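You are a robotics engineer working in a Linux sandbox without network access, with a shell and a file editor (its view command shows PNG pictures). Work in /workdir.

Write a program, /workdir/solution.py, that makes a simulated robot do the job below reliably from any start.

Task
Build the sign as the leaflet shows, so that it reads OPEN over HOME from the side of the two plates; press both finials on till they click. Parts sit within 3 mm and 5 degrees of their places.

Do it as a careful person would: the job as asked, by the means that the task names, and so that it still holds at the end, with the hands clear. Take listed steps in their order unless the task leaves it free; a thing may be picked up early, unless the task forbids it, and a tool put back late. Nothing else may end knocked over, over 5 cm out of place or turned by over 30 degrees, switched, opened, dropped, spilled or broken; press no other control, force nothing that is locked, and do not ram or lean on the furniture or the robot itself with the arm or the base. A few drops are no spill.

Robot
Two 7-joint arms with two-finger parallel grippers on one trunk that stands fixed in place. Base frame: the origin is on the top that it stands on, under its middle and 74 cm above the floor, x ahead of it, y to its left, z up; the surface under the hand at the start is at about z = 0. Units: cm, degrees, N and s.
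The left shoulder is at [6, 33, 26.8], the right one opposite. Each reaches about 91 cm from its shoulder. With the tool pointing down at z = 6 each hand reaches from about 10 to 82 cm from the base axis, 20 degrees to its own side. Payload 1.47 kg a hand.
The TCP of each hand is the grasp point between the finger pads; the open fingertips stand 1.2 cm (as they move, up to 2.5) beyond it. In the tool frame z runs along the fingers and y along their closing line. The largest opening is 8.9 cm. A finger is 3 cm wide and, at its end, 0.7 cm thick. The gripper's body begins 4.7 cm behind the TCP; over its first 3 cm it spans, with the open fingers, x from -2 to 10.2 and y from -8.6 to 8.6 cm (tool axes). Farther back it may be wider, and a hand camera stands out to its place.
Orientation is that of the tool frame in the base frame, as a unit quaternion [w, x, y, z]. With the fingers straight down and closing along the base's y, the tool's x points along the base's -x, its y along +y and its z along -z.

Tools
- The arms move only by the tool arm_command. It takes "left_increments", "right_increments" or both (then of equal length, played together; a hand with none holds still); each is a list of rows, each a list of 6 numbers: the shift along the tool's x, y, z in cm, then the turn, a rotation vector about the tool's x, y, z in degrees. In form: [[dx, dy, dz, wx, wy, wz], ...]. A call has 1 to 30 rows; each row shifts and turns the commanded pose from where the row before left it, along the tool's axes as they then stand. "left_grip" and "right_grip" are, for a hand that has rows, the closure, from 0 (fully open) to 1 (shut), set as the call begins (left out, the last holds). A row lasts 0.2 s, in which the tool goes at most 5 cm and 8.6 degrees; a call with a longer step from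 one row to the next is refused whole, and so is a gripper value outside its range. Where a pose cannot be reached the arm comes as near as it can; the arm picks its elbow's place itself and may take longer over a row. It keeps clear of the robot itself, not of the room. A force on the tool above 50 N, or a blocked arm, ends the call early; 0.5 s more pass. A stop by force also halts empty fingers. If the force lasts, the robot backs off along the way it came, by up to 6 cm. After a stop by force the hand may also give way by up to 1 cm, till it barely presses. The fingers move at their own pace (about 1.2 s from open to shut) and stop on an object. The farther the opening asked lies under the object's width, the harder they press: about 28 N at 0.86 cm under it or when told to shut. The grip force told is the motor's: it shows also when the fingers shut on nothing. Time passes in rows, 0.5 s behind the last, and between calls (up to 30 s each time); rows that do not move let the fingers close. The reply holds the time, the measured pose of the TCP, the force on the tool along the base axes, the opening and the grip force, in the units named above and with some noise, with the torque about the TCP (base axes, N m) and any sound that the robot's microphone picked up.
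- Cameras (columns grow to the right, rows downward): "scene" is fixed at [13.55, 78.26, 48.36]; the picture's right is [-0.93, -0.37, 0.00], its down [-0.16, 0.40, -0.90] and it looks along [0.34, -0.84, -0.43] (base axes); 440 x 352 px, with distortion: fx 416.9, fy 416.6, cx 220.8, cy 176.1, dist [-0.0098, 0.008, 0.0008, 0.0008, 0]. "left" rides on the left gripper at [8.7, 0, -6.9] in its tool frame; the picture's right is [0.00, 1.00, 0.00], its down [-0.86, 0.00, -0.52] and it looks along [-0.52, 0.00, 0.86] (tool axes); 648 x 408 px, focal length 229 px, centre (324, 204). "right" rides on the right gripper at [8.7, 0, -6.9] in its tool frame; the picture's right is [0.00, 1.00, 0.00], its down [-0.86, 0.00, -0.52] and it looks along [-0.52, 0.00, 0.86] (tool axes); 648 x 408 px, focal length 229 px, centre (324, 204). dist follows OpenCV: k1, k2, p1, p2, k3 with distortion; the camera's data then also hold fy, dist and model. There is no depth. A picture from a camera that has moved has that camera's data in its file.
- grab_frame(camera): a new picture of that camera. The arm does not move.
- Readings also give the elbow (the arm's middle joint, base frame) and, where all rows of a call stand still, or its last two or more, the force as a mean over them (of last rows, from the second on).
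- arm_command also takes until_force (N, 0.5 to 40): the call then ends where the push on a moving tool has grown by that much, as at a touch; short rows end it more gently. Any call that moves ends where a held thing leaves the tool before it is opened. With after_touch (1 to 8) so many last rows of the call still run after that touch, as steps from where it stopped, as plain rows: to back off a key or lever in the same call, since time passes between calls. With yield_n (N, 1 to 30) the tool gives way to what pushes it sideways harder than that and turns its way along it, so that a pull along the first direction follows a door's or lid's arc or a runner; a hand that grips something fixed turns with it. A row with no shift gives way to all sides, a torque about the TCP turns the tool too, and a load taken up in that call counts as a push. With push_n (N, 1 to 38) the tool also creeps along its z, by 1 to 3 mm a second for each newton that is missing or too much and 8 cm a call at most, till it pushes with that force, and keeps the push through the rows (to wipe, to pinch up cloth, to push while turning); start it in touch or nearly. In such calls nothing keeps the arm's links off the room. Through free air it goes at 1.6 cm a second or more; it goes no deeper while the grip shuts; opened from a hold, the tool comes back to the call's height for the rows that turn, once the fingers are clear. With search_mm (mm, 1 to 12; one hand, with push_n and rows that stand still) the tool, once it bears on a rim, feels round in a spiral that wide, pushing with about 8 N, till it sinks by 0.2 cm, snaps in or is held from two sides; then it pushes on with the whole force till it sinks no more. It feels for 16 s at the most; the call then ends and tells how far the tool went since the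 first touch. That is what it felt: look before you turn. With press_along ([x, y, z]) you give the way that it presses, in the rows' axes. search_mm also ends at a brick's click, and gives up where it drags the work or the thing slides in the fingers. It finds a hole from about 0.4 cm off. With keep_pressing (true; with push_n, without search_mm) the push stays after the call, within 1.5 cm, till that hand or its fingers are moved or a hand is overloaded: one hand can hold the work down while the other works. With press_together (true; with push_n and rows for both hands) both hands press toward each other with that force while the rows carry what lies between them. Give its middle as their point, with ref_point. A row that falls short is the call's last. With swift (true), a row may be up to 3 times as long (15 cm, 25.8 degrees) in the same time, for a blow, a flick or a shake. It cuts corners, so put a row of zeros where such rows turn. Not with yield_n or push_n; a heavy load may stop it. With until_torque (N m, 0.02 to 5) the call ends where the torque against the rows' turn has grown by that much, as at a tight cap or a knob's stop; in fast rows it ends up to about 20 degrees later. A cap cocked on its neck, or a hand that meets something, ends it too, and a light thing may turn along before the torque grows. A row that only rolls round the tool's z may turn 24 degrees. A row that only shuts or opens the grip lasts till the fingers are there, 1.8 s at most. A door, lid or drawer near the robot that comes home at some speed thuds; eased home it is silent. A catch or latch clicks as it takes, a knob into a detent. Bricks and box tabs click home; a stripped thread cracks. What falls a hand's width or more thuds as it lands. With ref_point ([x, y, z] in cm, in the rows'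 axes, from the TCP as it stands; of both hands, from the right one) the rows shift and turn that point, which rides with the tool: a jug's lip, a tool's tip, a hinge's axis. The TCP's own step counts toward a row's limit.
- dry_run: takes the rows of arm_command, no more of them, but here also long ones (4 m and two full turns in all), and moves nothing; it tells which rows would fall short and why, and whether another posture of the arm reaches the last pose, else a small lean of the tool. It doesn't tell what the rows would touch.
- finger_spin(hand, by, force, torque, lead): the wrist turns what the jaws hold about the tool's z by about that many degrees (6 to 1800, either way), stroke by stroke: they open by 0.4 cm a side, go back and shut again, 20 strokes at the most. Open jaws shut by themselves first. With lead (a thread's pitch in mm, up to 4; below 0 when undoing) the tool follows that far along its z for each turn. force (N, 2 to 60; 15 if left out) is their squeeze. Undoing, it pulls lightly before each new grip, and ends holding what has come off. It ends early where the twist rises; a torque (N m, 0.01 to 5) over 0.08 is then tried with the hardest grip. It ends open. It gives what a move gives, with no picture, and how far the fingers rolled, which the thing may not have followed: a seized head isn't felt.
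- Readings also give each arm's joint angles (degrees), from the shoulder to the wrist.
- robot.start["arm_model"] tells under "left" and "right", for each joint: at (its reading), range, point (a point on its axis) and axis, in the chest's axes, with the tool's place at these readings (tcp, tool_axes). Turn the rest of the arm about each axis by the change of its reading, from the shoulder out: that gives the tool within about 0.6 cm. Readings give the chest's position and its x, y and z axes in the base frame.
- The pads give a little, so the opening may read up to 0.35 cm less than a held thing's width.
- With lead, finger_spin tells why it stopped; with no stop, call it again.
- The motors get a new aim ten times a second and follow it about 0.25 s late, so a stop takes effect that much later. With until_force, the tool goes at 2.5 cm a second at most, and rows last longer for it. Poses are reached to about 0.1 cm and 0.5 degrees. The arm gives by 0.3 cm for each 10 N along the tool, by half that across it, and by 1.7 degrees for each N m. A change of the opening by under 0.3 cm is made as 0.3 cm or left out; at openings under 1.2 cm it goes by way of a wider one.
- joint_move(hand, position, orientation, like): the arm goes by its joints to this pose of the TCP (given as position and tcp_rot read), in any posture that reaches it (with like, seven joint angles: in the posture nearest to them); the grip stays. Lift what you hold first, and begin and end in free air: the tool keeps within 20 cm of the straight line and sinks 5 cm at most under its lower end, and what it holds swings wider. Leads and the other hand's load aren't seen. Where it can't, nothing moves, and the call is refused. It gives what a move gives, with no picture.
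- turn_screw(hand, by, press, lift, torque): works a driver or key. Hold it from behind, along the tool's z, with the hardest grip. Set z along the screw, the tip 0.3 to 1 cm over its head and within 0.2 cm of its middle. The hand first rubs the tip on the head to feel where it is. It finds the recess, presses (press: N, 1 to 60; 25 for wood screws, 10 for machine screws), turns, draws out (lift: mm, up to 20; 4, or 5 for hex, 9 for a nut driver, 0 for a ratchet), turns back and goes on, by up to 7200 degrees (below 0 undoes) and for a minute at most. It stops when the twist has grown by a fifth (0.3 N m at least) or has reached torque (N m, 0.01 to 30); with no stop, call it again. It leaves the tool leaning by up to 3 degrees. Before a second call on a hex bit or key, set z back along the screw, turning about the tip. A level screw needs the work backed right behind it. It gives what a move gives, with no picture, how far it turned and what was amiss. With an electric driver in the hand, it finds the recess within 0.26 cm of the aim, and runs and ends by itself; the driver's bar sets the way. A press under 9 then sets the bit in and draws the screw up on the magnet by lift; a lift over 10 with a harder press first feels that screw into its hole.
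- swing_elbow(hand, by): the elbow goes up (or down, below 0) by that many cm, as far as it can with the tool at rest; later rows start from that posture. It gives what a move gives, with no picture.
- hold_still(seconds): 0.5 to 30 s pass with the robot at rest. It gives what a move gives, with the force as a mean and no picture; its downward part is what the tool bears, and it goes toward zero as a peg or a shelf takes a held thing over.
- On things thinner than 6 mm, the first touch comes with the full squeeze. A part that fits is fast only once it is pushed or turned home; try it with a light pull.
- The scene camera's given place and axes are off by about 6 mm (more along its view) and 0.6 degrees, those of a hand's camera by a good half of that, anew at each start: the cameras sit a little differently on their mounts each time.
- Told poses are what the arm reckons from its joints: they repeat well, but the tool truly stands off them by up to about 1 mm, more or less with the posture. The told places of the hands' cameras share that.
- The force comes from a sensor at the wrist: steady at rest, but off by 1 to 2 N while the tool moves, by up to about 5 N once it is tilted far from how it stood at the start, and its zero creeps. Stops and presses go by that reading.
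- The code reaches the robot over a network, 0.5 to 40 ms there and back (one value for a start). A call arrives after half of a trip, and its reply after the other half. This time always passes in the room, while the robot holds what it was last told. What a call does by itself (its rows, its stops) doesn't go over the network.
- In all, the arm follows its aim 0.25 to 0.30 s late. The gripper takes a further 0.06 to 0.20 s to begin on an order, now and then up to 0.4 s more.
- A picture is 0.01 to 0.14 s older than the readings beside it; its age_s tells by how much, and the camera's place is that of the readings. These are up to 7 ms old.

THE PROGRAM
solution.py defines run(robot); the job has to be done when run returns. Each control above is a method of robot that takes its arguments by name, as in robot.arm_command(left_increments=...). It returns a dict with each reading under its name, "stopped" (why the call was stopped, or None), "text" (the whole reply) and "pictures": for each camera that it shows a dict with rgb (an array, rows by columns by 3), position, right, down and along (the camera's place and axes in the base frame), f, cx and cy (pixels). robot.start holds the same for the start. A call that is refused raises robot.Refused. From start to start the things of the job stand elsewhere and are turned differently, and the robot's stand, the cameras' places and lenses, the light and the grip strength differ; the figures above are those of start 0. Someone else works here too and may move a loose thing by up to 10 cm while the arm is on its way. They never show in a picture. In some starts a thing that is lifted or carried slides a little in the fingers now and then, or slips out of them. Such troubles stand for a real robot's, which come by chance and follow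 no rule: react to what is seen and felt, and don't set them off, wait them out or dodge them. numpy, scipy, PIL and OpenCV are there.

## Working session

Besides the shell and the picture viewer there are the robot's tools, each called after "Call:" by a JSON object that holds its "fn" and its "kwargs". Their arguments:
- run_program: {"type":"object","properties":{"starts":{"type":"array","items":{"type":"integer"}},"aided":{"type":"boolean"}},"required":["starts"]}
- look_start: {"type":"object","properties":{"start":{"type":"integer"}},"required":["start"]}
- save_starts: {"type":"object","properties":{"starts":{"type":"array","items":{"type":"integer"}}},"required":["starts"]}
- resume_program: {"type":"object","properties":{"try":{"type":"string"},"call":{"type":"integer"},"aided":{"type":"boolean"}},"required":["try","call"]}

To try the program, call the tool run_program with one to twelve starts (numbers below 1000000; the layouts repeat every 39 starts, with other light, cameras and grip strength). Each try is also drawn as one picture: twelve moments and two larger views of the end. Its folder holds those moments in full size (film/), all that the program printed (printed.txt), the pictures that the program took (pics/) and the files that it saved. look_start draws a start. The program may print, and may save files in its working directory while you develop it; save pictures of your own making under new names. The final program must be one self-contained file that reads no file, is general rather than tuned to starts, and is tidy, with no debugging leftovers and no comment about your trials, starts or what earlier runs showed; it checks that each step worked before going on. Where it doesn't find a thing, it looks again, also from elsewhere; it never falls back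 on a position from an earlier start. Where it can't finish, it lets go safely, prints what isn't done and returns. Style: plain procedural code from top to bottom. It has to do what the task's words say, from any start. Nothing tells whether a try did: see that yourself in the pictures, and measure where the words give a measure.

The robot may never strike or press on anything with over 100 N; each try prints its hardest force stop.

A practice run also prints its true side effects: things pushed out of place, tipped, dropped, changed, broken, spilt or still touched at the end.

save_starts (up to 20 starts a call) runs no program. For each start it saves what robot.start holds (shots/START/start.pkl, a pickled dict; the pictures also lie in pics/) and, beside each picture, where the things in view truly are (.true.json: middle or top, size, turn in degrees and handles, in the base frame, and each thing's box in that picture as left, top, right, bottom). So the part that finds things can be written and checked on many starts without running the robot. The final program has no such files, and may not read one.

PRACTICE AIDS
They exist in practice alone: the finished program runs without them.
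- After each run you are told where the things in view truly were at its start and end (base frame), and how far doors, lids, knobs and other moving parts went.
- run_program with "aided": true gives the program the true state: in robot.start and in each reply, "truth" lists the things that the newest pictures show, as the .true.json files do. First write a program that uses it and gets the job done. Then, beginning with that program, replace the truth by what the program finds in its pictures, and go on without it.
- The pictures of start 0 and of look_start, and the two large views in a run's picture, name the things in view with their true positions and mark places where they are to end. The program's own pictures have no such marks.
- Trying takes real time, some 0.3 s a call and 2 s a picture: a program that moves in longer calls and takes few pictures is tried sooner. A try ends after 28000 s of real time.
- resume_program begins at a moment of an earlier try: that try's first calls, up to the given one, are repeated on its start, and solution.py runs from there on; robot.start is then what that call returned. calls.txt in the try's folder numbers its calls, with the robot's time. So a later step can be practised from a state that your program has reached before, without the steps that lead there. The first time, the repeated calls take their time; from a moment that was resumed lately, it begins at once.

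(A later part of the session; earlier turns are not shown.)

View /workdir/view/m.png

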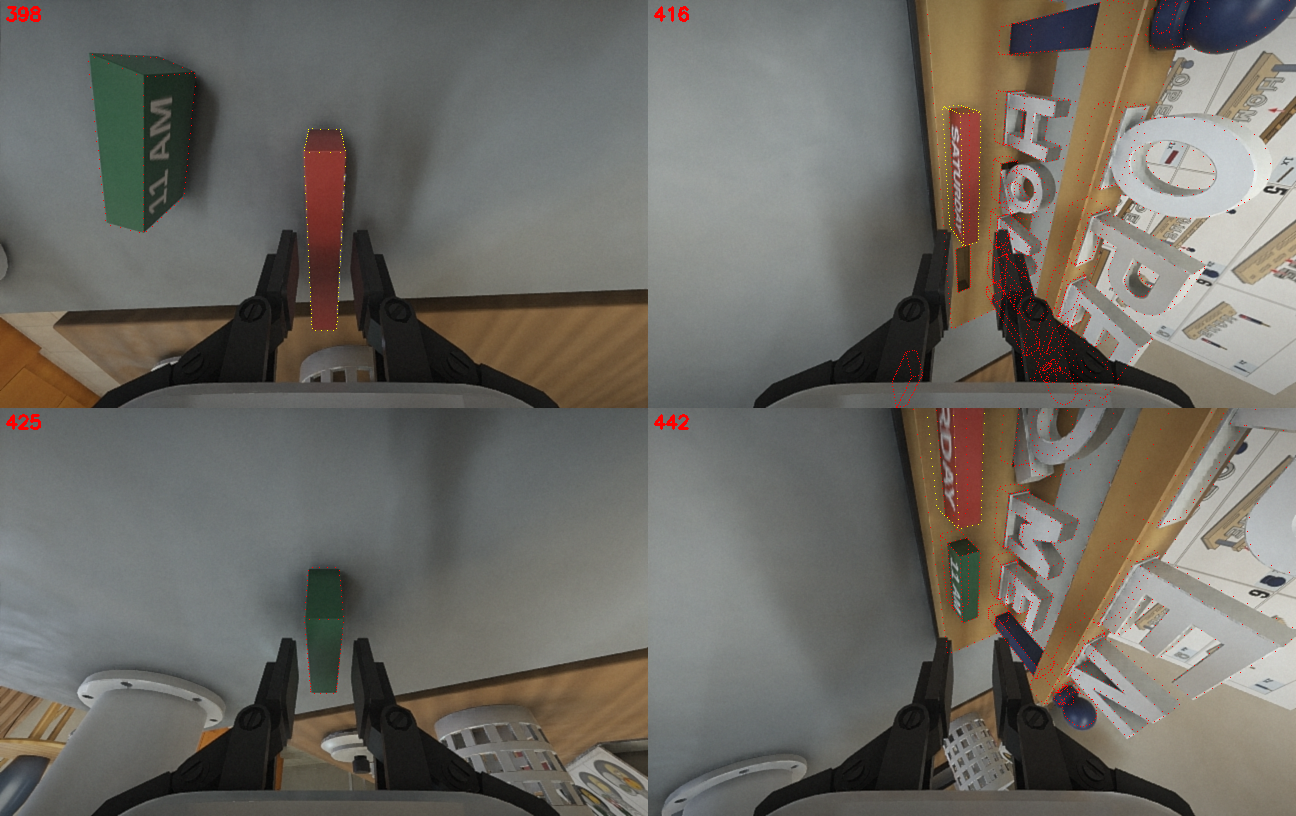

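```bash
cd /workdir; wc -l src/*.py dev/hooks.py; cat mk.sh; cat src/a_head.py src/b_models.py
```

```text
   70 src/a_head.py
  164 src/b_models.py
  201 src/c_vision.py
  255 src/d_find.py
  240 src/e_arm.py
  223 src/f_move.py
  174 src/g_plan.py
  218 src/h_look.py
  292 src/i_job.py
  102 dev/hooks.py
 1939 total
#!/bin/bash
# usage: mk.sh [last step] [run dir, first step [end]] ; extra overrides in dev/extra.py
cd /workdir; cat src/*.py > solution.py; [ -s dev/extra.py ] && cat dev/extra.py >> solution.py; cat dev/hooks.py >> solution.py
echo "LAST = ${1:-99}" >> solution.py
if [ -n "$2" ]; then
 if [ -n "$4" ]; then c=$(grep " END" runs/$2/log.txt | cut -d' ' -f1); f=end; else c=$(grep "=== STEP $3 " runs/$2/log.txt | head -1 | cut -d' ' -f1); f=$(printf step%02d $3); fi
 python3 -c "print('FIRST, RESUME_CALL, RESUME =',$3,',',$c,',',repr(open('runs/$2/snap/$f.pkl','rb').read()))" >> solution.py; echo "resume call $c"
fi
python3 -m py_compile solution.py
"""Builds the OPEN HOME sign in the order of its leaflet.

The hand cameras find the parts by matching solid models to the edges in the
pictures. Each part is then gripped, looked at in the hand, felt into its place
and checked there. Lengths are in cm, angles in degrees, poses are 4 x 4 matrices.
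"""
from functools import lru_cache

import cv2
import numpy as np
from scipy.optimize import linear_sum_assignment
from scipy.sparse.csgraph import shortest_path
from scipy.spatial.transform import Rotation

HANDS = ("left", "right")
state = {}


# ---------------------------------------------------------------- poses

def shift(x=0.0, y=0.0, z=0.0):
    T = np.eye(4)
    T[:3, 3] = x, y, z
    return T


def turn(x=0.0, y=0.0, z=0.0):
    T = np.eye(4)
    T[:3, :3] = Rotation.from_rotvec([x, y, z], degrees=True).as_matrix()
    return T


def inv(T):
    back = np.eye(4)
    back[:3, :3], back[:3, 3] = T[:3, :3].T, -T[:3, 3] @ T[:3, :3]
    return back


def apply(T, points):
    return np.asarray(points, float) @ T[:3, :3].T + T[:3, 3]


def rotvec(T):
    return Rotation.from_matrix(T[:3, :3]).as_rotvec(degrees=True)


def length(v):
    return np.sqrt(np.einsum("...i,...i", v, v))


def unit(v):
    return v / (length(v)[..., None] + 1e-12)


def heading(v):
    return np.degrees(np.arctan2(v[1], v[0]))


def moved(T, by):
    """The pose T shifted by a vector in base axes."""
    return shift(*by) @ T


def twist(step):
    return shift(*step[:3]) @ turn(*step[3:])


DOWN = turn(y=180)
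UP = np.array([0.0, 0.0, 1.0])


# ---------------------------------------------------------------- the kit
# A part's frame lies in the middle of its underside: x to the reader's right,
# y away from the reader, z up.

SIZE = {"plinth": (35.0, 11.2, 3.0), "rail": (33.6, 3.4, 2.2), "post": (1.8, 1.8, 13.0),
        "finial": (2.7, 2.7, 3.4), "day": (12.0, 1.6, 3.6), "time": (7.0, 1.6, 3.6),
        "leaflet": (42.0, 19.3, 26.5), **dict.fromkeys("HOMEPN", (4.4, 1.8, 6.9))}
COLOUR = {"plinth": "wood", "rail": "wood", "post": "blue", "finial": "blue",
          "day": "red", "time": "green", **dict.fromkeys("HOMEPN", "white")}
SYMMETRY = {"post": 4, "finial": 12, **dict.fromkeys(("H", "O", "M", "rail", "day", "time"), 2)}
LETTER_X = (-9.3, -3.1, 3.1, 9.3)
POST_X = (-15.0, 15.0)
ROW_Y, PLATE_Y = 1.6, -3.6
PLATE_X = {"day": -4.5, "time": 7.0}
PLAY = 0.1
FOOT, GLYPH_THICKNESS = 1.6, 1.4
SHOULDER, PIN_RADIUS = 9.4, 0.45
BALL_RADIUS, COLLAR_RADIUS, COLLAR_HEIGHT, BORE_RADIUS = 1.33, 1.12, 0.86, 0.58
BALL = np.array([0.0, 0.0, 2.05])
LEAFLET_FACE, LEAFLET_LEAN = 31.0, 29.7


def arc(x, y, a, b, start=0, end=345):
    t = np.radians(np.arange(start, end + 1, 15))
    return list(zip(x + a * np.cos(t), y + b * np.sin(t)))


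def oblong(x, y, width, depth):
    a, b = width / 2, depth / 2
    return [(x - a, y - b), (x + a, y - b), (x + a, y + b), (x - a, y + b)]


# Outlines run anticlockwise, holes clockwise.
GLYPHS = {
    "H": [[(-2.08, 1.6), (-1.05, 1.6), (-1.05, 4.05), (1.05, 4.05), (1.05, 1.6), (2.08, 1.6), (2.08, 6.9),
           (1.05, 6.9), (1.05, 5), (-1.05, 5), (-1.05, 6.9), (-2.08, 6.9)]],
    "O": [arc(0, 4.22, 2.16, 2.68), arc(0, 4.22, 1.1, 1.65)[::-1]],
    "M": [[(-2.08, 1.6), (-1.07, 1.6), (-1.07, 4.4), (-0.53, 3.1), (0.53, 3.1), (1.07, 4.4), (1.07, 1.6),
           (2.08, 1.6), (2.08, 6.9), (0.85, 6.9), (0, 4.55), (-0.85, 6.9), (-2.08, 6.9)]],
    "E": [[(-2.08, 1.6), (2.08, 1.6), (2.08, 2.8), (-1.04, 2.8), (-1.04, 3.85), (1.5, 3.85), (1.5, 4.9),
           (-1.04, 4.9), (-1.04, 5.92), (2.08, 5.92), (2.08, 6.9), (-2.08, 6.9)]],
    "P": [[(-2.05, 1.6), (-1, 1.6), (-1, 3.66), *arc(0.45, 5.28, 1.62, 1.62, -90, 90), (-2.05, 6.9)],
          [(-1, 4.68), *arc(0.45, 5.28, 0.6, 0.6, -90, 90), (-1, 5.88)][::-1]],
    "N": [[(-2.08, 1.6), (-1.05, 1.6), (-1.05, 5.1), (0.83, 1.6), (2.08, 1.6), (2.08, 6.9), (1.05, 6.9),
           (1.05, 3.45), (-0.82, 6.9), (-2.08, 6.9)]],
}


def edge(a, b, normal_a, normal_b, step):
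    """Samples of an edge, as rows of point, direction and the normals of its two faces."""
    a, b = np.array(a, float), np.array(b, float)
    n = max(1, int(round(length(b - a) / step)))
    points = a + np.outer((np.arange(n) + 0.5) / n, b - a)
    return np.stack(np.broadcast_arrays(points, unit(b - a), normal_a, normal_b), 1)


def prism(loop, low, high, step):
    """Edges of an outline in x and y that is drawn out along z."""
    corners = np.c_[np.array(loop, float), np.zeros(len(loop))]
    ahead = np.roll(corners, -1, 0)
    normals = np.cross(unit(ahead - corners), UP)
    rows = []
    for a, b, normal, before in zip(corners, ahead, normals, np.roll(normals, 1, 0)):
        rows.append(edge(a + low * UP, b + low * UP, normal, -UP, step))
        rows.append(edge(a + high * UP, b + high * UP, normal, UP, step))
        if np.cross(before, normal)[2] > 0.01:
            rows.append(edge(a + low * UP, a + high * UP, normal, before, step))
    return np.concatenate(rows)


def rim(loop, z, step, facing=UP):
    """Edges round an opening in a level face."""
    return np.concatenate([edge((*a, z), (*b, z), facing, facing, step)
                           for a, b in zip(loop, loop[1:] + loop[:1])])


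@lru_cache(None)
def edges_of(kind):
    width, depth, height = SIZE[kind]
    if kind in GLYPHS:
        glyph = np.concatenate([prism(loop, -GLYPH_THICKNESS / 2, GLYPH_THICKNESS / 2, 0.45)
                                for loop in GLYPHS[kind]]) @ turn(x=90)[:3, :3].T
        return np.concatenate([glyph[glyph[:, 0, 2] > FOOT + 0.05],
                               prism(oblong(0, 0, width, depth), 0, FOOT, 0.45)])
    if kind == "plinth":
        slots = [oblong(x, ROW_Y, 4.4 + PLAY, 1.8 + PLAY) for x in LETTER_X]
        slots += [oblong(x, ROW_Y, 1.8 + PLAY, 1.8 + PLAY) for x in POST_X]
        slots += [oblong(x, PLATE_Y, SIZE[k][0] + PLAY, 1.6 + PLAY) for k, x in PLATE_X.items()]
        return np.concatenate([rim(oblong(0, 0, width, depth), height, 1.0)]
                              + [rim(slot, height, 0.4) for slot in slots])
    if kind == "rail":
        slots = [oblong(x, 0, 4.4 + PLAY, 1.8 + PLAY) for x in LETTER_X]
        slots += [arc(x, 0, 0.58, 0.58) for x in POST_X]
        return np.concatenate([prism(oblong(0, 0, width, depth), 0, height, 0.8)]
                              + [rim(slot, height, 0.4) for slot in slots])
    if kind == "leaflet":
        return rim(oblong(0, LEAFLET_FACE / 2 + 0.2, width, LEAFLET_FACE - 0.2), 0.3, 0.7) @ turn(x=90 - LEAFLET_LEAN)[:3, :3].T
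    if kind == "post":
        return prism(oblong(0, 0, width, depth), 0, SHOULDER, 0.35)
    if kind == "finial":
        return np.concatenate([prism(arc(0, 0, COLLAR_RADIUS, COLLAR_RADIUS), 0, COLLAR_HEIGHT, 0.3),
                               rim(arc(0, 0, BORE_RADIUS, BORE_RADIUS)[::2], 0, 1.0, -UP)])
    return prism(oblong(0, 0, width, depth), 0, height, 0.4)


@lru_cache(None)
def glyph_mask(kind):
    """The letter's face in 0.5 mm cells, a little shrunk."""
    mask = np.zeros((160, 120), np.uint8)
    cv2.fillPoly(mask, [np.int32(np.round(np.array(loop) * 20 + (60, 10))) for loop in GLYPHS[kind]], 1)
    return cv2.erode(mask, np.ones((3, 3), np.uint8)) > 0


def inside(kind, p):
    """Which points lie within the part, for parts that can hide their own edges."""
    x, y, z = p[..., 0], p[..., 1], p[..., 2]
    if kind in GLYPHS:
        face = glyph_mask(kind)[np.clip(z * 20 + 10.5, 0, 159).astype(int),
                                np.clip(x * 20 + 60.5, 0, 119).astype(int)]
        return ((face & (abs(y) < GLYPH_THICKNESS / 2 - 0.03))
                | ((abs(x) < 2.17) & (abs(y) < 0.87) & (z > 0.03) & (z < FOOT - 0.03)))
    if kind == "finial":
        return ((length(p - BALL) < BALL_RADIUS - 0.03)
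                | ((np.hypot(x, y) < COLLAR_RADIUS - 0.04) & (z > 0.03) & (z < COLLAR_HEIGHT - 0.03)))
    return (abs(x) < 0.87) & (abs(y) < 0.87) & (z > 0.03) & (z < SHOULDER - 0.03)


def ball_outline(centre, radius, eye, count):
    sight = unit(eye - centre)
    side = unit(np.cross(sight, (0.13, 0.29, 0.95)))
    t = np.linspace(0, 2 * np.pi, count, endpoint=False)[:, None]
    out = np.cos(t) * side + np.sin(t) * np.cross(sight, side)
    lean = radius / length(eye - centre)
    return centre + radius * (out * np.sqrt(max(0, 1 - lean ** 2)) + lean * sight), np.cross(sight, out)


def shaft_outline(radius, low, high, eye, count):
    side = unit(np.cross(eye, UP)) * radius
    axis = np.outer(np.linspace(low, high, count), UP)
    return np.concatenate([axis + side, axis - side]), np.tile(UP, (2 * count, 1))


def outline(kind, eye):
    """Points and directions of the edges that are seen from eye, in the part's frame."""
    rows = edges_of(kind)
    facing = np.einsum("nij,nj->ni", rows[:, 2:], unit(eye - rows[:, 0]))
    rounded = abs((rows[:, 2] * rows[:, 3]).sum(1) - 0.95) < 0.045
    rows = rows[np.where(rounded, facing.prod(1) < 0, facing.max(1) > 0.1)]
    pieces = [(rows[:, 0], rows[:, 1])]
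    if kind == "finial":
        pieces += [ball_outline(BALL, BALL_RADIUS, eye, 36)]
    if kind == "post":
        tip = SIZE["post"][2] - PIN_RADIUS
        points, directions = ball_outline(tip * UP, PIN_RADIUS, eye, 12)
        pieces += [shaft_outline(PIN_RADIUS, SHOULDER + 0.2, tip, eye, 10),
                   (points[points[:, 2] > tip], directions[points[:, 2] > tip])]
    points, directions = (np.concatenate(column) for column in zip(*pieces))
    if kind in GLYPHS or kind in ("finial", "post"):
        rays = points[:, None] + unit(eye - points)[:, None] * 0.15 * 1.3 ** np.arange(14)[:, None]
        seen = ~inside(kind, rays).any(1)
        points, directions = points[seen], directions[seen]
    return points, directions
```

```bash
cd /workdir; cat src/c_vision.py src/d_find.py
```

```text
# ---------------------------------------------------------------- pictures

MOUNT = shift(8.663, 0, -6.855) @ turn(y=-31.13) @ turn(z=90)


def camera_of(view):
    return view["told"] @ state["camera_error"][view["hand"]]


def project(view, points):
    """Pixel places and depths of points."""
    camera = camera_of(view)
    p = (points - camera[:3, 3]) @ camera[:3, :3]
    return p[..., :2] / np.maximum(p[..., 2:], 0.1) * view["f"] + view["centre"], p[..., 2]


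def sample(image, pixels, mode=cv2.INTER_LINEAR):
    flat = pixels.reshape(-1, 2)
    padded = np.zeros((len(flat) // 256 + 1, 256, 2), np.float32)
    padded.reshape(-1, 2)[:len(flat)] = flat
    values = cv2.remap(image, padded, None, mode).reshape(-1, *image.shape[2:])
    return values[:len(flat)].reshape(pixels.shape[:-1] + image.shape[2:])


def make_view(hand, picture, gap):
    """A picture with its camera, its edge maps and a mask of what the gripper leaves free."""
    told = np.eye(4)
    told[:3, :3] = Rotation.from_matrix(np.c_[picture["right"], picture["down"], picture["along"]]).as_matrix()
    told[:3, 3] = picture["position"]
    view = {"hand": hand, "told": told, "tool": told @ inv(MOUNT), "gap": gap, "f": picture["f"],
            "centre": np.array([picture["cx"], picture["cy"]]) - 0.5, "rgb": picture["rgb"]}
    view["smooth"] = cv2.GaussianBlur(np.float32(picture["rgb"]), (0, 0), 0.7)
    view["linear"] = cv2.GaussianBlur(np.float32(picture["rgb"] / 128) ** 2.2, (0, 0), 0.7)
    mask_gripper(view)
    return view


def mask_gripper(view):
    view["free"] = free_mask(view)
    view["fine"] = grain_map(view["smooth"]) * view["free"][..., None]
    view["coarse"] = cv2.GaussianBlur(view["fine"], (0, 0), 1.5)


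def grain_map(image):
    """Per pixel a vector as long as the edge there is clear, at twice the angle of its gradient."""
    light = cv2.blur(image.mean(2), (5, 5))[..., None] + 25
    gx, gy = (cv2.Sobel(image, -1, *order, scale=1 / 8) / light for order in ((1, 0), (0, 1)))
    double = np.dstack([(gx * gx - gy * gy).sum(2), (2 * gx * gy).sum(2)])
    power = length(double)[..., None]
    return double / (power + max(0.03 ** 2, 4 * np.median(power[::3, ::3])))


def grain_across(along):
    """The grain that edges with these directions in the picture have."""
    dx, dy = along[..., 0], along[..., 1]
    return np.stack([dy * dy - dx * dx, -2 * dx * dy], -1)


def free_mask(view):
    mask = np.ones(view["rgb"].shape[:2], np.uint8)
    for points in gripper_hulls(view["gap"]):
        pixels, _ = project(view, apply(view["tool"], points))
        cv2.fillConvexPoly(mask, cv2.convexHull(np.int32(np.round(pixels))), 0)
    mask[[0, -1]] = mask[:, [0, -1]] = 0
    return cv2.erode(mask, np.ones((7, 7), np.uint8))


def in_sight(view, pixels, depth):
    return (sample(view["free"], pixels, cv2.INTER_NEAREST) > 0) & (depth > 3)


# ---------------------------------------------------------------- the gripper's shape

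# Straight edges of an open finger's outline, in tool axes.
FINGER_EDGES = np.array([[(1.52, 5.13, 1.03), (1.52, 4.64, 1.03)], [(1.52, 5.2, 0.85), (1.51, 5.22, -0.49)],
                         [(0.72, 5.9, -0.12), (0.71, 5.92, -2.36)], [(1.12, 4.43, 1.01), (-1.03, 4.45, 1.05)],
                         [(-1.4, 4.43, 0.78), (-1.43, 4.44, -2.41)], [(0.61, 6.7, -3.46), (0.6, 7.44, -4.18)]])


def fingertip(gap):
    """How far the fingertips stand beyond the TCP at this opening."""
    return np.interp(gap, (0, 1.8, 3.6, 5.3, 7, 8.9), (2.45, 2.5, 2.43, 2.23, 1.85, 1.22))


def corners(xs, ys, zs):
    return np.array([(x, y, z) for x in xs for y in ys for z in zs], float)


def gripper_hulls(gap):
    """Convex pieces of the fingers, their links and the body, in tool axes."""
    g, tip = gap / 2, fingertip(gap)
    hulls = [np.r_[corners((-2.2, 2.2), (-5.2, 5.2), (-4.7,)), corners((-3, 3), (-5.3, 5.3), (-9,))]]
    for side in (1, -1):
        pad = np.r_[corners((-1.55, 1.55), (g, g + 0.7), (tip,)),
                    corners((-1.55, 1.55), (g, g + 1.4), (tip - 1, tip - 4))]
        link = np.r_[corners((-1.5, 1.5), (g + 0.3, g + 1.5), (tip - 3.7, tip - 5.3)),
                     corners((-1.5, 1.5), (1.2,), (-4.7,))]
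        knuckle = np.r_[corners((-0.7, 0.7), (g + 1.4,), (tip - 4, tip - 5.5)),
                        corners((-0.7, 0.7), (g + 4.95,), (tip - 6.6, tip - 7.4)),
                        corners((-0.7, 0.7), (4.5,), (-7.5,))]
        hulls += [piece * (1, side, 1) for piece in (pad, link, knuckle)]
    return hulls


# ---------------------------------------------------------------- fitting models to edges

def find_edges(view, points, directions, reach, masked=True):
    """For model edge points: the distance to the picture's edge, how that changes as the
    point moves, and a weight. Points that aren't in sight are left out."""
    pixels, depth = project(view, points)
    along = project(view, points + 0.02 * directions)[0] - pixels
    seen = length(along) * depth > 0.004 * view["f"]
    if masked:
        seen &= in_sight(view, pixels, depth)
    points, pixels, along = points[seen], pixels[seen], unit(along[seen])
    if not len(points):
        return points, np.zeros(0), points, np.zeros(0)
    normal = along[:, ::-1] * (1, -1)
    offsets = np.arange(-reach - 1, reach + 1.01, 0.5)
    line = pixels[:, None] + offsets[:, None] * normal[:, None]
    profile = sum(sample(view["linear"], line + k * along[:, None]) for k in (-1, 0, 1)) / 3
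    slope = length(profile[:, 2:] - profile[:, :-2]) / (profile.mean((1, 2))[:, None] + 0.1)
    middle, before, after, offsets = slope[:, 1:-1], slope[:, :-2], slope[:, 2:], offsets[2:-2]
    strength = middle / (middle + 0.08) * ((middle >= before) & (middle > after))
    best = np.arange(len(points)), (strength * np.exp(-(offsets / reach) ** 2)).argmax(1)
    bend = np.minimum(before[best] - 2 * middle[best] + after[best], -1e-9)
    distance = offsets[best[1]] + np.clip(0.25 * (before[best] - after[best]) / bend, -0.25, 0.25)
    rate = np.stack([((project(view, points + 0.01 * axis)[0] - pixels) * normal).sum(1) * 100
                     for axis in np.eye(3)], 1)
    return points, distance, rate, strength[best] ** 2


def hidden(points, eye, obstacles):
    covered = np.zeros(len(points), bool)
    for pose, half, radius in obstacles:
        start = apply(inv(pose), eye)
        sides = np.array([-1, 1])[:, None, None] * (half + radius + 0.1)
        shares = (sides - start) / (apply(inv(pose), points) - start + 1e-9)
        enters, leaves = shares.min(0).max(1), shares.max(0).min(1)
        covered |= (enters < np.minimum(leaves, 1)) & (leaves > 0)
    return covered


def seen_outline(view, kind, pose, cover=()):
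    """A part's outline in base axes, without what the obstacles in cover hide."""
    eye = camera_of(view)[:3, 3]
    points, directions = outline(kind, apply(inv(pose), eye))
    points = apply(pose, points)
    seen = ~hidden(points, eye, cover)
    return points[seen], directions[seen] @ pose[:3, :3].T


def model_edges(view, kind, pose, reach, cover=()):
    return find_edges(view, *seen_outline(view, kind, pose, cover), reach)


def finger_outline():
    return np.concatenate([edge(a * (1, side, 1), b * (1, side, 1), UP, UP, 0.25)
                           for a, b in FINGER_EDGES for side in (1, -1)])


def finger_edges(view, reach):
    rows = finger_outline()
    return find_edges(view, apply(view["tool"], rows[:, 0]), rows[:, 1] @ view["tool"][:3, :3].T, reach, False)


def rates_for(frame, points, rate):
    """How the pixel distances change with a shift and a turn about the frame's own axes."""
    rate = rate @ frame[:3, :3]
    return np.c_[rate, np.radians(np.cross(apply(inv(frame), points), rate))]


def solve(rates, distance, weight, reach, spread, so_far):
    """One robust least-squares step; spread tells how far each unknown may go from its start."""
    prior = 1 / np.maximum(spread, 1e-4) ** 2
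    step = np.zeros(len(prior))
    for scale in (reach / 2, reach / 4):
        w = weight / (1 + ((distance - rates @ step) / max(scale, 0.5)) ** 2)
        step = np.linalg.solve(rates.T * w @ rates + np.diag(prior), rates.T @ (w * distance) - prior * so_far)
    return step


def fit_together(models, views, spread, frame, reaches):
    """The motion that lays models (kind, pose, cover) on the edges of the views. It shifts and
    turns about the axes of frame by about as much as spread says."""
    total = np.zeros(6)
    for reach in reaches:
        motion = frame @ twist(total) @ inv(frame)
        found = [model_edges(view, kind, motion @ pose, reach, cover) for view in views for kind, pose, cover in models]
        points, distance, rate, weight = (np.concatenate(column) for column in zip(*found))
        total += solve(rates_for(moved(frame, frame[:3, :3] @ total[:3]), points, rate),
                       distance, weight, reach, spread, total)
    return frame @ twist(total) @ inv(frame)


def refine(kind, pose, views, spread, frame=None, reaches=(4, 3, 2, 2, 1.5), cover=()):
    """Moves one model onto the edges of the views; without a frame, about level axes."""
    frame = shift(*pose[:3, 3]) if frame is None else frame
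    return fit_together([(kind, pose, cover)], views, spread, frame, reaches) @ pose


# ---------------------------------------------------------------- finding parts

CELL = 0.5
GROUND = np.stack(np.meshgrid(np.arange(-12, 80, CELL), np.arange(-100, 75, CELL), indexing="ij"), -1)
LEAST_MATCH = {"white": 0.33, "wood": 0.45, "red": 0.42, "green": 0.42, "blue": 0.42}
ON_TABLE = np.array([1.5, 1.5, 0, 0, 0, 6])


def colour_map(view, colour):
    """How much each pixel looks like a part of this colour. White parts show by their edges."""
    if colour not in view:
        view[colour] = likeness(view, colour)
    return view[colour]


def likeness(view, colour):
    tone = np.log(view["smooth"] + 4)
    red, green, blue = (tone - np.median(tone[::4, ::4], (0, 1))).transpose(2, 0, 1)
    redness, blueness = red - green, blue - green
    purple = redness + 0.5 * blueness
    if colour == "white":
        neutral = np.clip((0.25 - np.hypot(purple * 2, blueness)) * 12, 0, 1)
        return cv2.GaussianBlur(length(view["fine"]) * cv2.erode(neutral, np.ones((3, 3))), (0, 0), 2) * 2
    margin = {"red": purple - 0.2, "green": -purple - 0.17,
              "blue": np.minimum(blueness - 0.15 * green - 0.25, 0.2 - abs(purple)),
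              "wood": np.minimum(-blueness - 0.16, 0.2 - abs(purple))}[colour]
    return np.clip(0.5 + margin * 10, 0, 1)


def behind_leaflet(view, points):
    if state["leaflet"] is None:
        return np.zeros(points.shape[:-1], bool)
    face = inv(state["leaflet"] @ turn(x=-LEAFLET_LEAN))
    eye, points = apply(face, view["told"][:3, 3]), apply(face, points)
    crossing = eye + (points - eye) * (eye[1] / (eye[1] - np.maximum(points[..., 1:2], 0.1)))
    return (points[..., 1] > 0) & (abs(crossing[..., 0]) < 21.5) & (crossing[..., 2] < LEAFLET_FACE + 1)


def votes(views, colour, height):
    """A plan of the table that tells where the views agree on a colour at this height."""
    cells = np.dstack([GROUND, np.full(GROUND.shape[:2], height)])
    total, weights = 0.0, 0.2 / 40 ** 2
    for view in views:
        pixels, depth = project(view, cells)
        weight = (in_sight(view, pixels, depth) & ~behind_leaflet(view, cells)) / length(cells - view["told"][:3, 3]) ** 2
        total, weights = total + weight * sample(colour_map(view, colour), pixels), weights + weight
    return np.float32(total / weights)


def resting(kind, rotation):
    """The pose of a part that lies like this with its middle over the origin."""
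    hull = corners(*((-side / 2, side / 2) for side in SIZE[kind][:2]), (0, SIZE[kind][2]))
    points = apply(rotation, hull)
    low = (apply(rotation, BALL)[2] - BALL_RADIUS) if kind == "finial" else points[:, 2].min()
    return shift(*-points.mean(0)[:2], -low) @ rotation


def usual_rest(kind):
    return resting(kind, turn(y={"post": 90, "finial": 85}.get(kind, 0)))


def likely_spots(plan, kind, rest, count):
    """Places and headings at which the part's footprint stands out in a plan of votes."""
    extent = np.ptp(apply(rest, part_points(kind)), axis=0)[:2]
    half = int(length(extent) / 2 / CELL) + 6
    x, y = np.mgrid[-half:half + 1, -half:half + 1] * CELL
    yaws = np.arange(0, 180, 3 if extent.max() > 20 else 10)
    fits = []
    for c, s in zip(np.cos(np.radians(yaws)), np.sin(np.radians(yaws))):
        beyond = np.maximum(abs(c * x + s * y) - extent[0] / 2, abs(c * y - s * x) - extent[1] / 2)
        core, ring = beyond < 0.1, (beyond > 1) & (beyond < 2.5)
        fits.append(cv2.filter2D(plan, -1, core / core.sum() - 0.8 * ring / ring.sum()))
    best, which, spots = np.max(fits, 0), np.argmax(fits, 0), []
    while len(spots) < count and best.max() > 0.12:
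        i = np.unravel_index(best.argmax(), best.shape)
        spots.append(shift(*GROUND[i]) @ turn(z=yaws[which[i]]))
        best[length(GROUND - GROUND[i]) < max(2.6, extent.max() / 3)] = 0
    return spots


def nearest_views(views, point, count):
    """The closest views that show a point."""
    showing = [view for view in views
               if in_sight(view, *project(view, point[None]))[0] and not behind_leaflet(view, point) and distances(
                   np.linspace(view["told"][:3, 3], point, 20), robot_obstacles()).min() > 0]
    return sorted(showing, key=lambda view: length(view["told"][:3, 3] - point))[:count]


def agreement(view, kind, pose, layer, slides=np.zeros((1, 2)), cover=(), axes=np.eye(3)[:2]):
    """How many pixels of the model's outline lie on edges that run the same way, for each slide of
    the model along two axes; and how many are in sight."""
    points, directions = seen_outline(view, kind, pose, cover)
    pixels, depth = project(view, points)
    along = project(view, points + 0.4 * directions)[0] - pixels
    weight = length(along) * in_sight(view, pixels, depth)
    rates = np.stack([project(view, points + axis)[0] - project(view, points - axis)[0]
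                      for axis in axes / 2]).reshape(2, -1)
    grain = sample(view[layer], pixels + (slides @ rates).reshape(len(slides), -1, 2))
    wanted = grain_across(unit(along)) * weight[:, None]
    return grain.reshape(len(slides), -1) @ wanted.ravel(), weight.sum()


def match(kind, pose, views, cover=()):
    """The evidence for a part at this pose, and the share of its outline that is borne out."""
    found, sought = np.sum([np.hstack(agreement(view, kind, pose, "fine", cover=cover)) for view in views], 0)
    return found - 0.3 * sought, found / (sought + 20)


def search(kind, spot, rest, views, span, step):
    """The best poses of a part near a spot, one each way round, after a coarse search."""
    steps = np.arange(-span, span + 0.1, step)
    slides = np.stack(np.meshgrid(steps, steps), -1).reshape(-1, 2)
    size = np.ptp(apply(rest, part_points(kind))[:, :2], axis=0).max()
    yaws = np.arange(0, 180, 12) if size < 8 else np.arange(-3, 4) * 55 / size
    one_sided = SYMMETRY.get(kind) != 2 or rest[2, 2] < 0.9
    if one_sided:
        yaws = np.r_[yaws, yaws + 180]
    tried = []
    for yaw in yaws:
        pose = spot @ turn(z=yaw) @ rest
        found, sought = map(sum, zip(*(agreement(view, kind, pose, "coarse", slides) for view in views)))
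        tried.append((found.max() - 0.15 * sought, yaw, moved(pose, (*slides[found.argmax()], 0))))
    tried.sort(key=lambda entry: -entry[0])
    rivals = [entry for entry in tried if one_sided and abs((entry[1] - tried[0][1]) % 360 - 180) < 60]
    poses = [refine(kind, entry[2], views, ON_TABLE, middle_of(kind, entry[2])) for entry in tried[:1] + rivals[:1]]
    return sorted(({"kind": kind, "pose": pose, "match": match(kind, pose, views)} for pose in poses),
                  key=lambda find: -find["match"][0])


def middle_of(kind, pose):
    return shift(*apply(pose, (0, 0, SIZE[kind][2] / 2)))


def camera_shift(views):
    """The shift of a camera on its mount that best lays the open fingers' outline on its pictures."""
    grain = cv2.GaussianBlur(grain_map(np.mean([view["smooth"] for view in views], 0)), (0, 0), 1.5)
    shifts = np.mgrid[-0.9:0.91:0.1, -0.9:0.91:0.1, -1.6:1.61:0.2].reshape(3, -1).T
    rows = finger_outline()
    ends = [apply(inv(MOUNT), rows[:, 0] + k * rows[:, 1]) - shifts[:, None] for k in (0, 0.1)]
    pixels, ahead = (p[..., :2] / p[..., 2:] * views[0]["f"] + views[0]["centre"] for p in ends)
    return shifts[(sample(grain, pixels) * grain_across(unit(ahead - pixels))).sum((1, 2)).argmax()]


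def calibrate(views, plinth):
    """Fits the cameras' places on their mounts to the open fingers and to the plinth."""
    spread, total = np.r_[np.tile((0.3, 0.3, 0.6, 0.4, 0.4, 0.4), 2), ON_TABLE], np.zeros(18)
    for i, hand in enumerate(HANDS):
        total[6 * i:6 * i + 3] = camera_shift([view for view in views if view["hand"] == hand])
    for reach in np.repeat((8, 5, 3, 2, 1.5), 3):
        state["camera_error"] = {"left": twist(total[:6]), "right": twist(total[6:12])}
        rows, frame = [], shift(*plinth["pose"][:3, 3])
        for view in views:
            found = finger_edges(view, min(reach, 3)), model_edges(view, "plinth", plinth["pose"], reach)
            for on_plinth, (points, distance, rate, weight) in enumerate(found):
                rates = np.zeros((len(points), 3, 6))
                rates[:, HANDS.index(view["hand"])] = -rates_for(camera_of(view), points, rate)
                rates[:, 2] = on_plinth * rates_for(frame, points, rate)
                rows.append((rates.reshape(-1, 18), distance, weight))
        total[12:] = 0
        total += solve(*(np.concatenate(column) for column in zip(*rows)), reach, spread, total)
        plinth["pose"] = frame @ twist(total[12:]) @ inv(frame) @ plinth["pose"]
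    for view in views:
        mask_gripper(view)


def find_leaflet(views, plinth):
    """The leaflet stands somewhere behind the plinth and faces the robot."""
    steps = np.arange(-1.6, 1.7, 0.4)
    slides, tried = np.stack(np.meshgrid(steps, steps), -1).reshape(-1, 2), []
    views = nearest_views(views, plinth[:3, 3] + (16, 0, 3), 5)
    for x in np.arange(10, 35, 3.5):
        for y in np.arange(-14, 15, 3.5):
            for yaw in np.arange(-96, -83, 2):
                pose = shift(*plinth[:2, 3] + (x, y)) @ turn(z=yaw)
                found = sum(agreement(view, "leaflet", pose, "coarse", slides)[0] for view in views)
                tried.append((np.max(found), moved(pose, (*slides[np.argmax(found)], 0))))
    pose = refine("leaflet", max(tried, key=lambda entry: entry[0])[1], views, ON_TABLE, reaches=(8, 6, 4, 3, 2))
    return pose, match("leaflet", pose, views)[1]


def tint(kind, pose, views):
    """How much of the part's colour the views show along its middle."""
    if COLOUR[kind] == "white":
        return 1.0
    width, _, height = SIZE[kind]
    share = np.linspace(-1, 1, 9)[:, None]
    points = apply(pose, {"post": 4.7 * UP + share * 4 * UP, "finial": BALL + share * 0.8 * UP}.get(
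        kind, 0.9 * height * UP + share * (0.45 * width, 0, 0)))
    shown = np.concatenate([sample(colour_map(view, COLOUR[kind]), pixels)[in_sight(view, pixels, depth)]
                            for view in views for pixels, depth in [project(view, points)]])
    return shown.sum() / (len(shown) + 1)


def fits_near(kinds, spot, rest, views):
    """The best fits of each of these like-sized kinds near a spot."""
    views = nearest_views(views, spot[:3, 3] + 2 * UP, 5)
    if not views:
        return []
    first = search(kinds[0], spot, rest, views[:4], 3.0, 0.5)[0]
    if first["match"][1] < 0.6 * LEAST_MATCH[COLOUR[kinds[0]]]:
        return []
    finds = [find for kind in kinds for find in search(kind, first["pose"] @ inv(rest), rest, views, 1.8, 0.36)]
    return [find for find in finds if find["match"][1] > LEAST_MATCH[COLOUR[find["kind"]]]
            and tint(find["kind"], find["pose"], views) > 0.4]


def overlap(a, b):
    points = apply(a["pose"], part_points(a["kind"]))
    return distances(points, part_obstacles(b["kind"], b["pose"])).min() < -0.4


def locate(parts, views, rests):
    """Looks on the free table for parts that are alike in colour and size, and sets their poses."""
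    kinds = sorted({part["kind"] for part in parts})
    white = kinds[0] in GLYPHS
    others = [part for part in state["parts"] if part["pose"] is not None]
    taken = robot_obstacles() + room_obstacles()[:2] + [
        box for part in others for box in part_obstacles(part["kind"], part["pose"])]
    plan = votes(views, COLOUR[kinds[0]], 1.8 if white else 1.3)
    plan[distances(np.dstack([GROUND, np.ones(plan.shape)]), taken) < (1.2 if white else 0.2)] = 0
    plan[(GROUND[..., 0] < -3) | (abs(GROUND[..., 1] - state["leaflet"][1, 3] - 2) > 50)] = 0
    kept = []
    for rest in rests:
        for spot in likely_spots(plan, kinds[0], rest, 30 if white else len(parts) + 2):
            sure = [finds[0] for finds in kept if finds[0]["match"][1] > 0.48]
            if white and len(rests) == 1 and (len(sure) >= len(parts) or any(
                    length(spot[:3, 3] - find["pose"][:3, 3]) < 3.2 for find in sure)):
                continue
            finds = [find for find in fits_near(kinds, spot, rest, views)
                     if not any(overlap(find, part) for part in others)]
            if finds:
                kept = best_apart(kept + [sorted(finds, key=lambda find: -find["match"][0])])
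    assign(parts, kept[:len(parts)])


def best_apart(spots):
    """Of lists of rival fits, the best ones that don't overlap, best first."""
    kept = []
    for finds in sorted(spots, key=lambda finds: -finds[0]["match"][1]):
        if not any(overlap(finds[0], rival[0]) for rival in kept):
            kept.append(finds)
    return kept


def assign(parts, spots):
    """Shares out spots among parts so that the evidence is greatest; notes how sure each one is."""
    best = [[next((find for find in finds if find["kind"] == part["kind"]), None) for finds in spots] for part in parts]
    evidence = np.array([[find["match"][0] if find else -1e6 for find in row] for row in best])
    for i, j in zip(*linear_sum_assignment(-evidence.reshape(len(parts), -1))):
        if best[i][j]:
            rivals = [find["match"][0] for find in spots[j] if find is not best[i][j]]
            parts[i]["pose"] = best[i][j]["pose"]
            parts[i]["sure"] = best[i][j]["match"][1] > 0.44 and evidence[i, j] - max(rivals, default=-1e6) > 60
            parts[i]["dbg"] = best[i][j]["match"][1], evidence[i, j] - max(rivals, default=-999)
```

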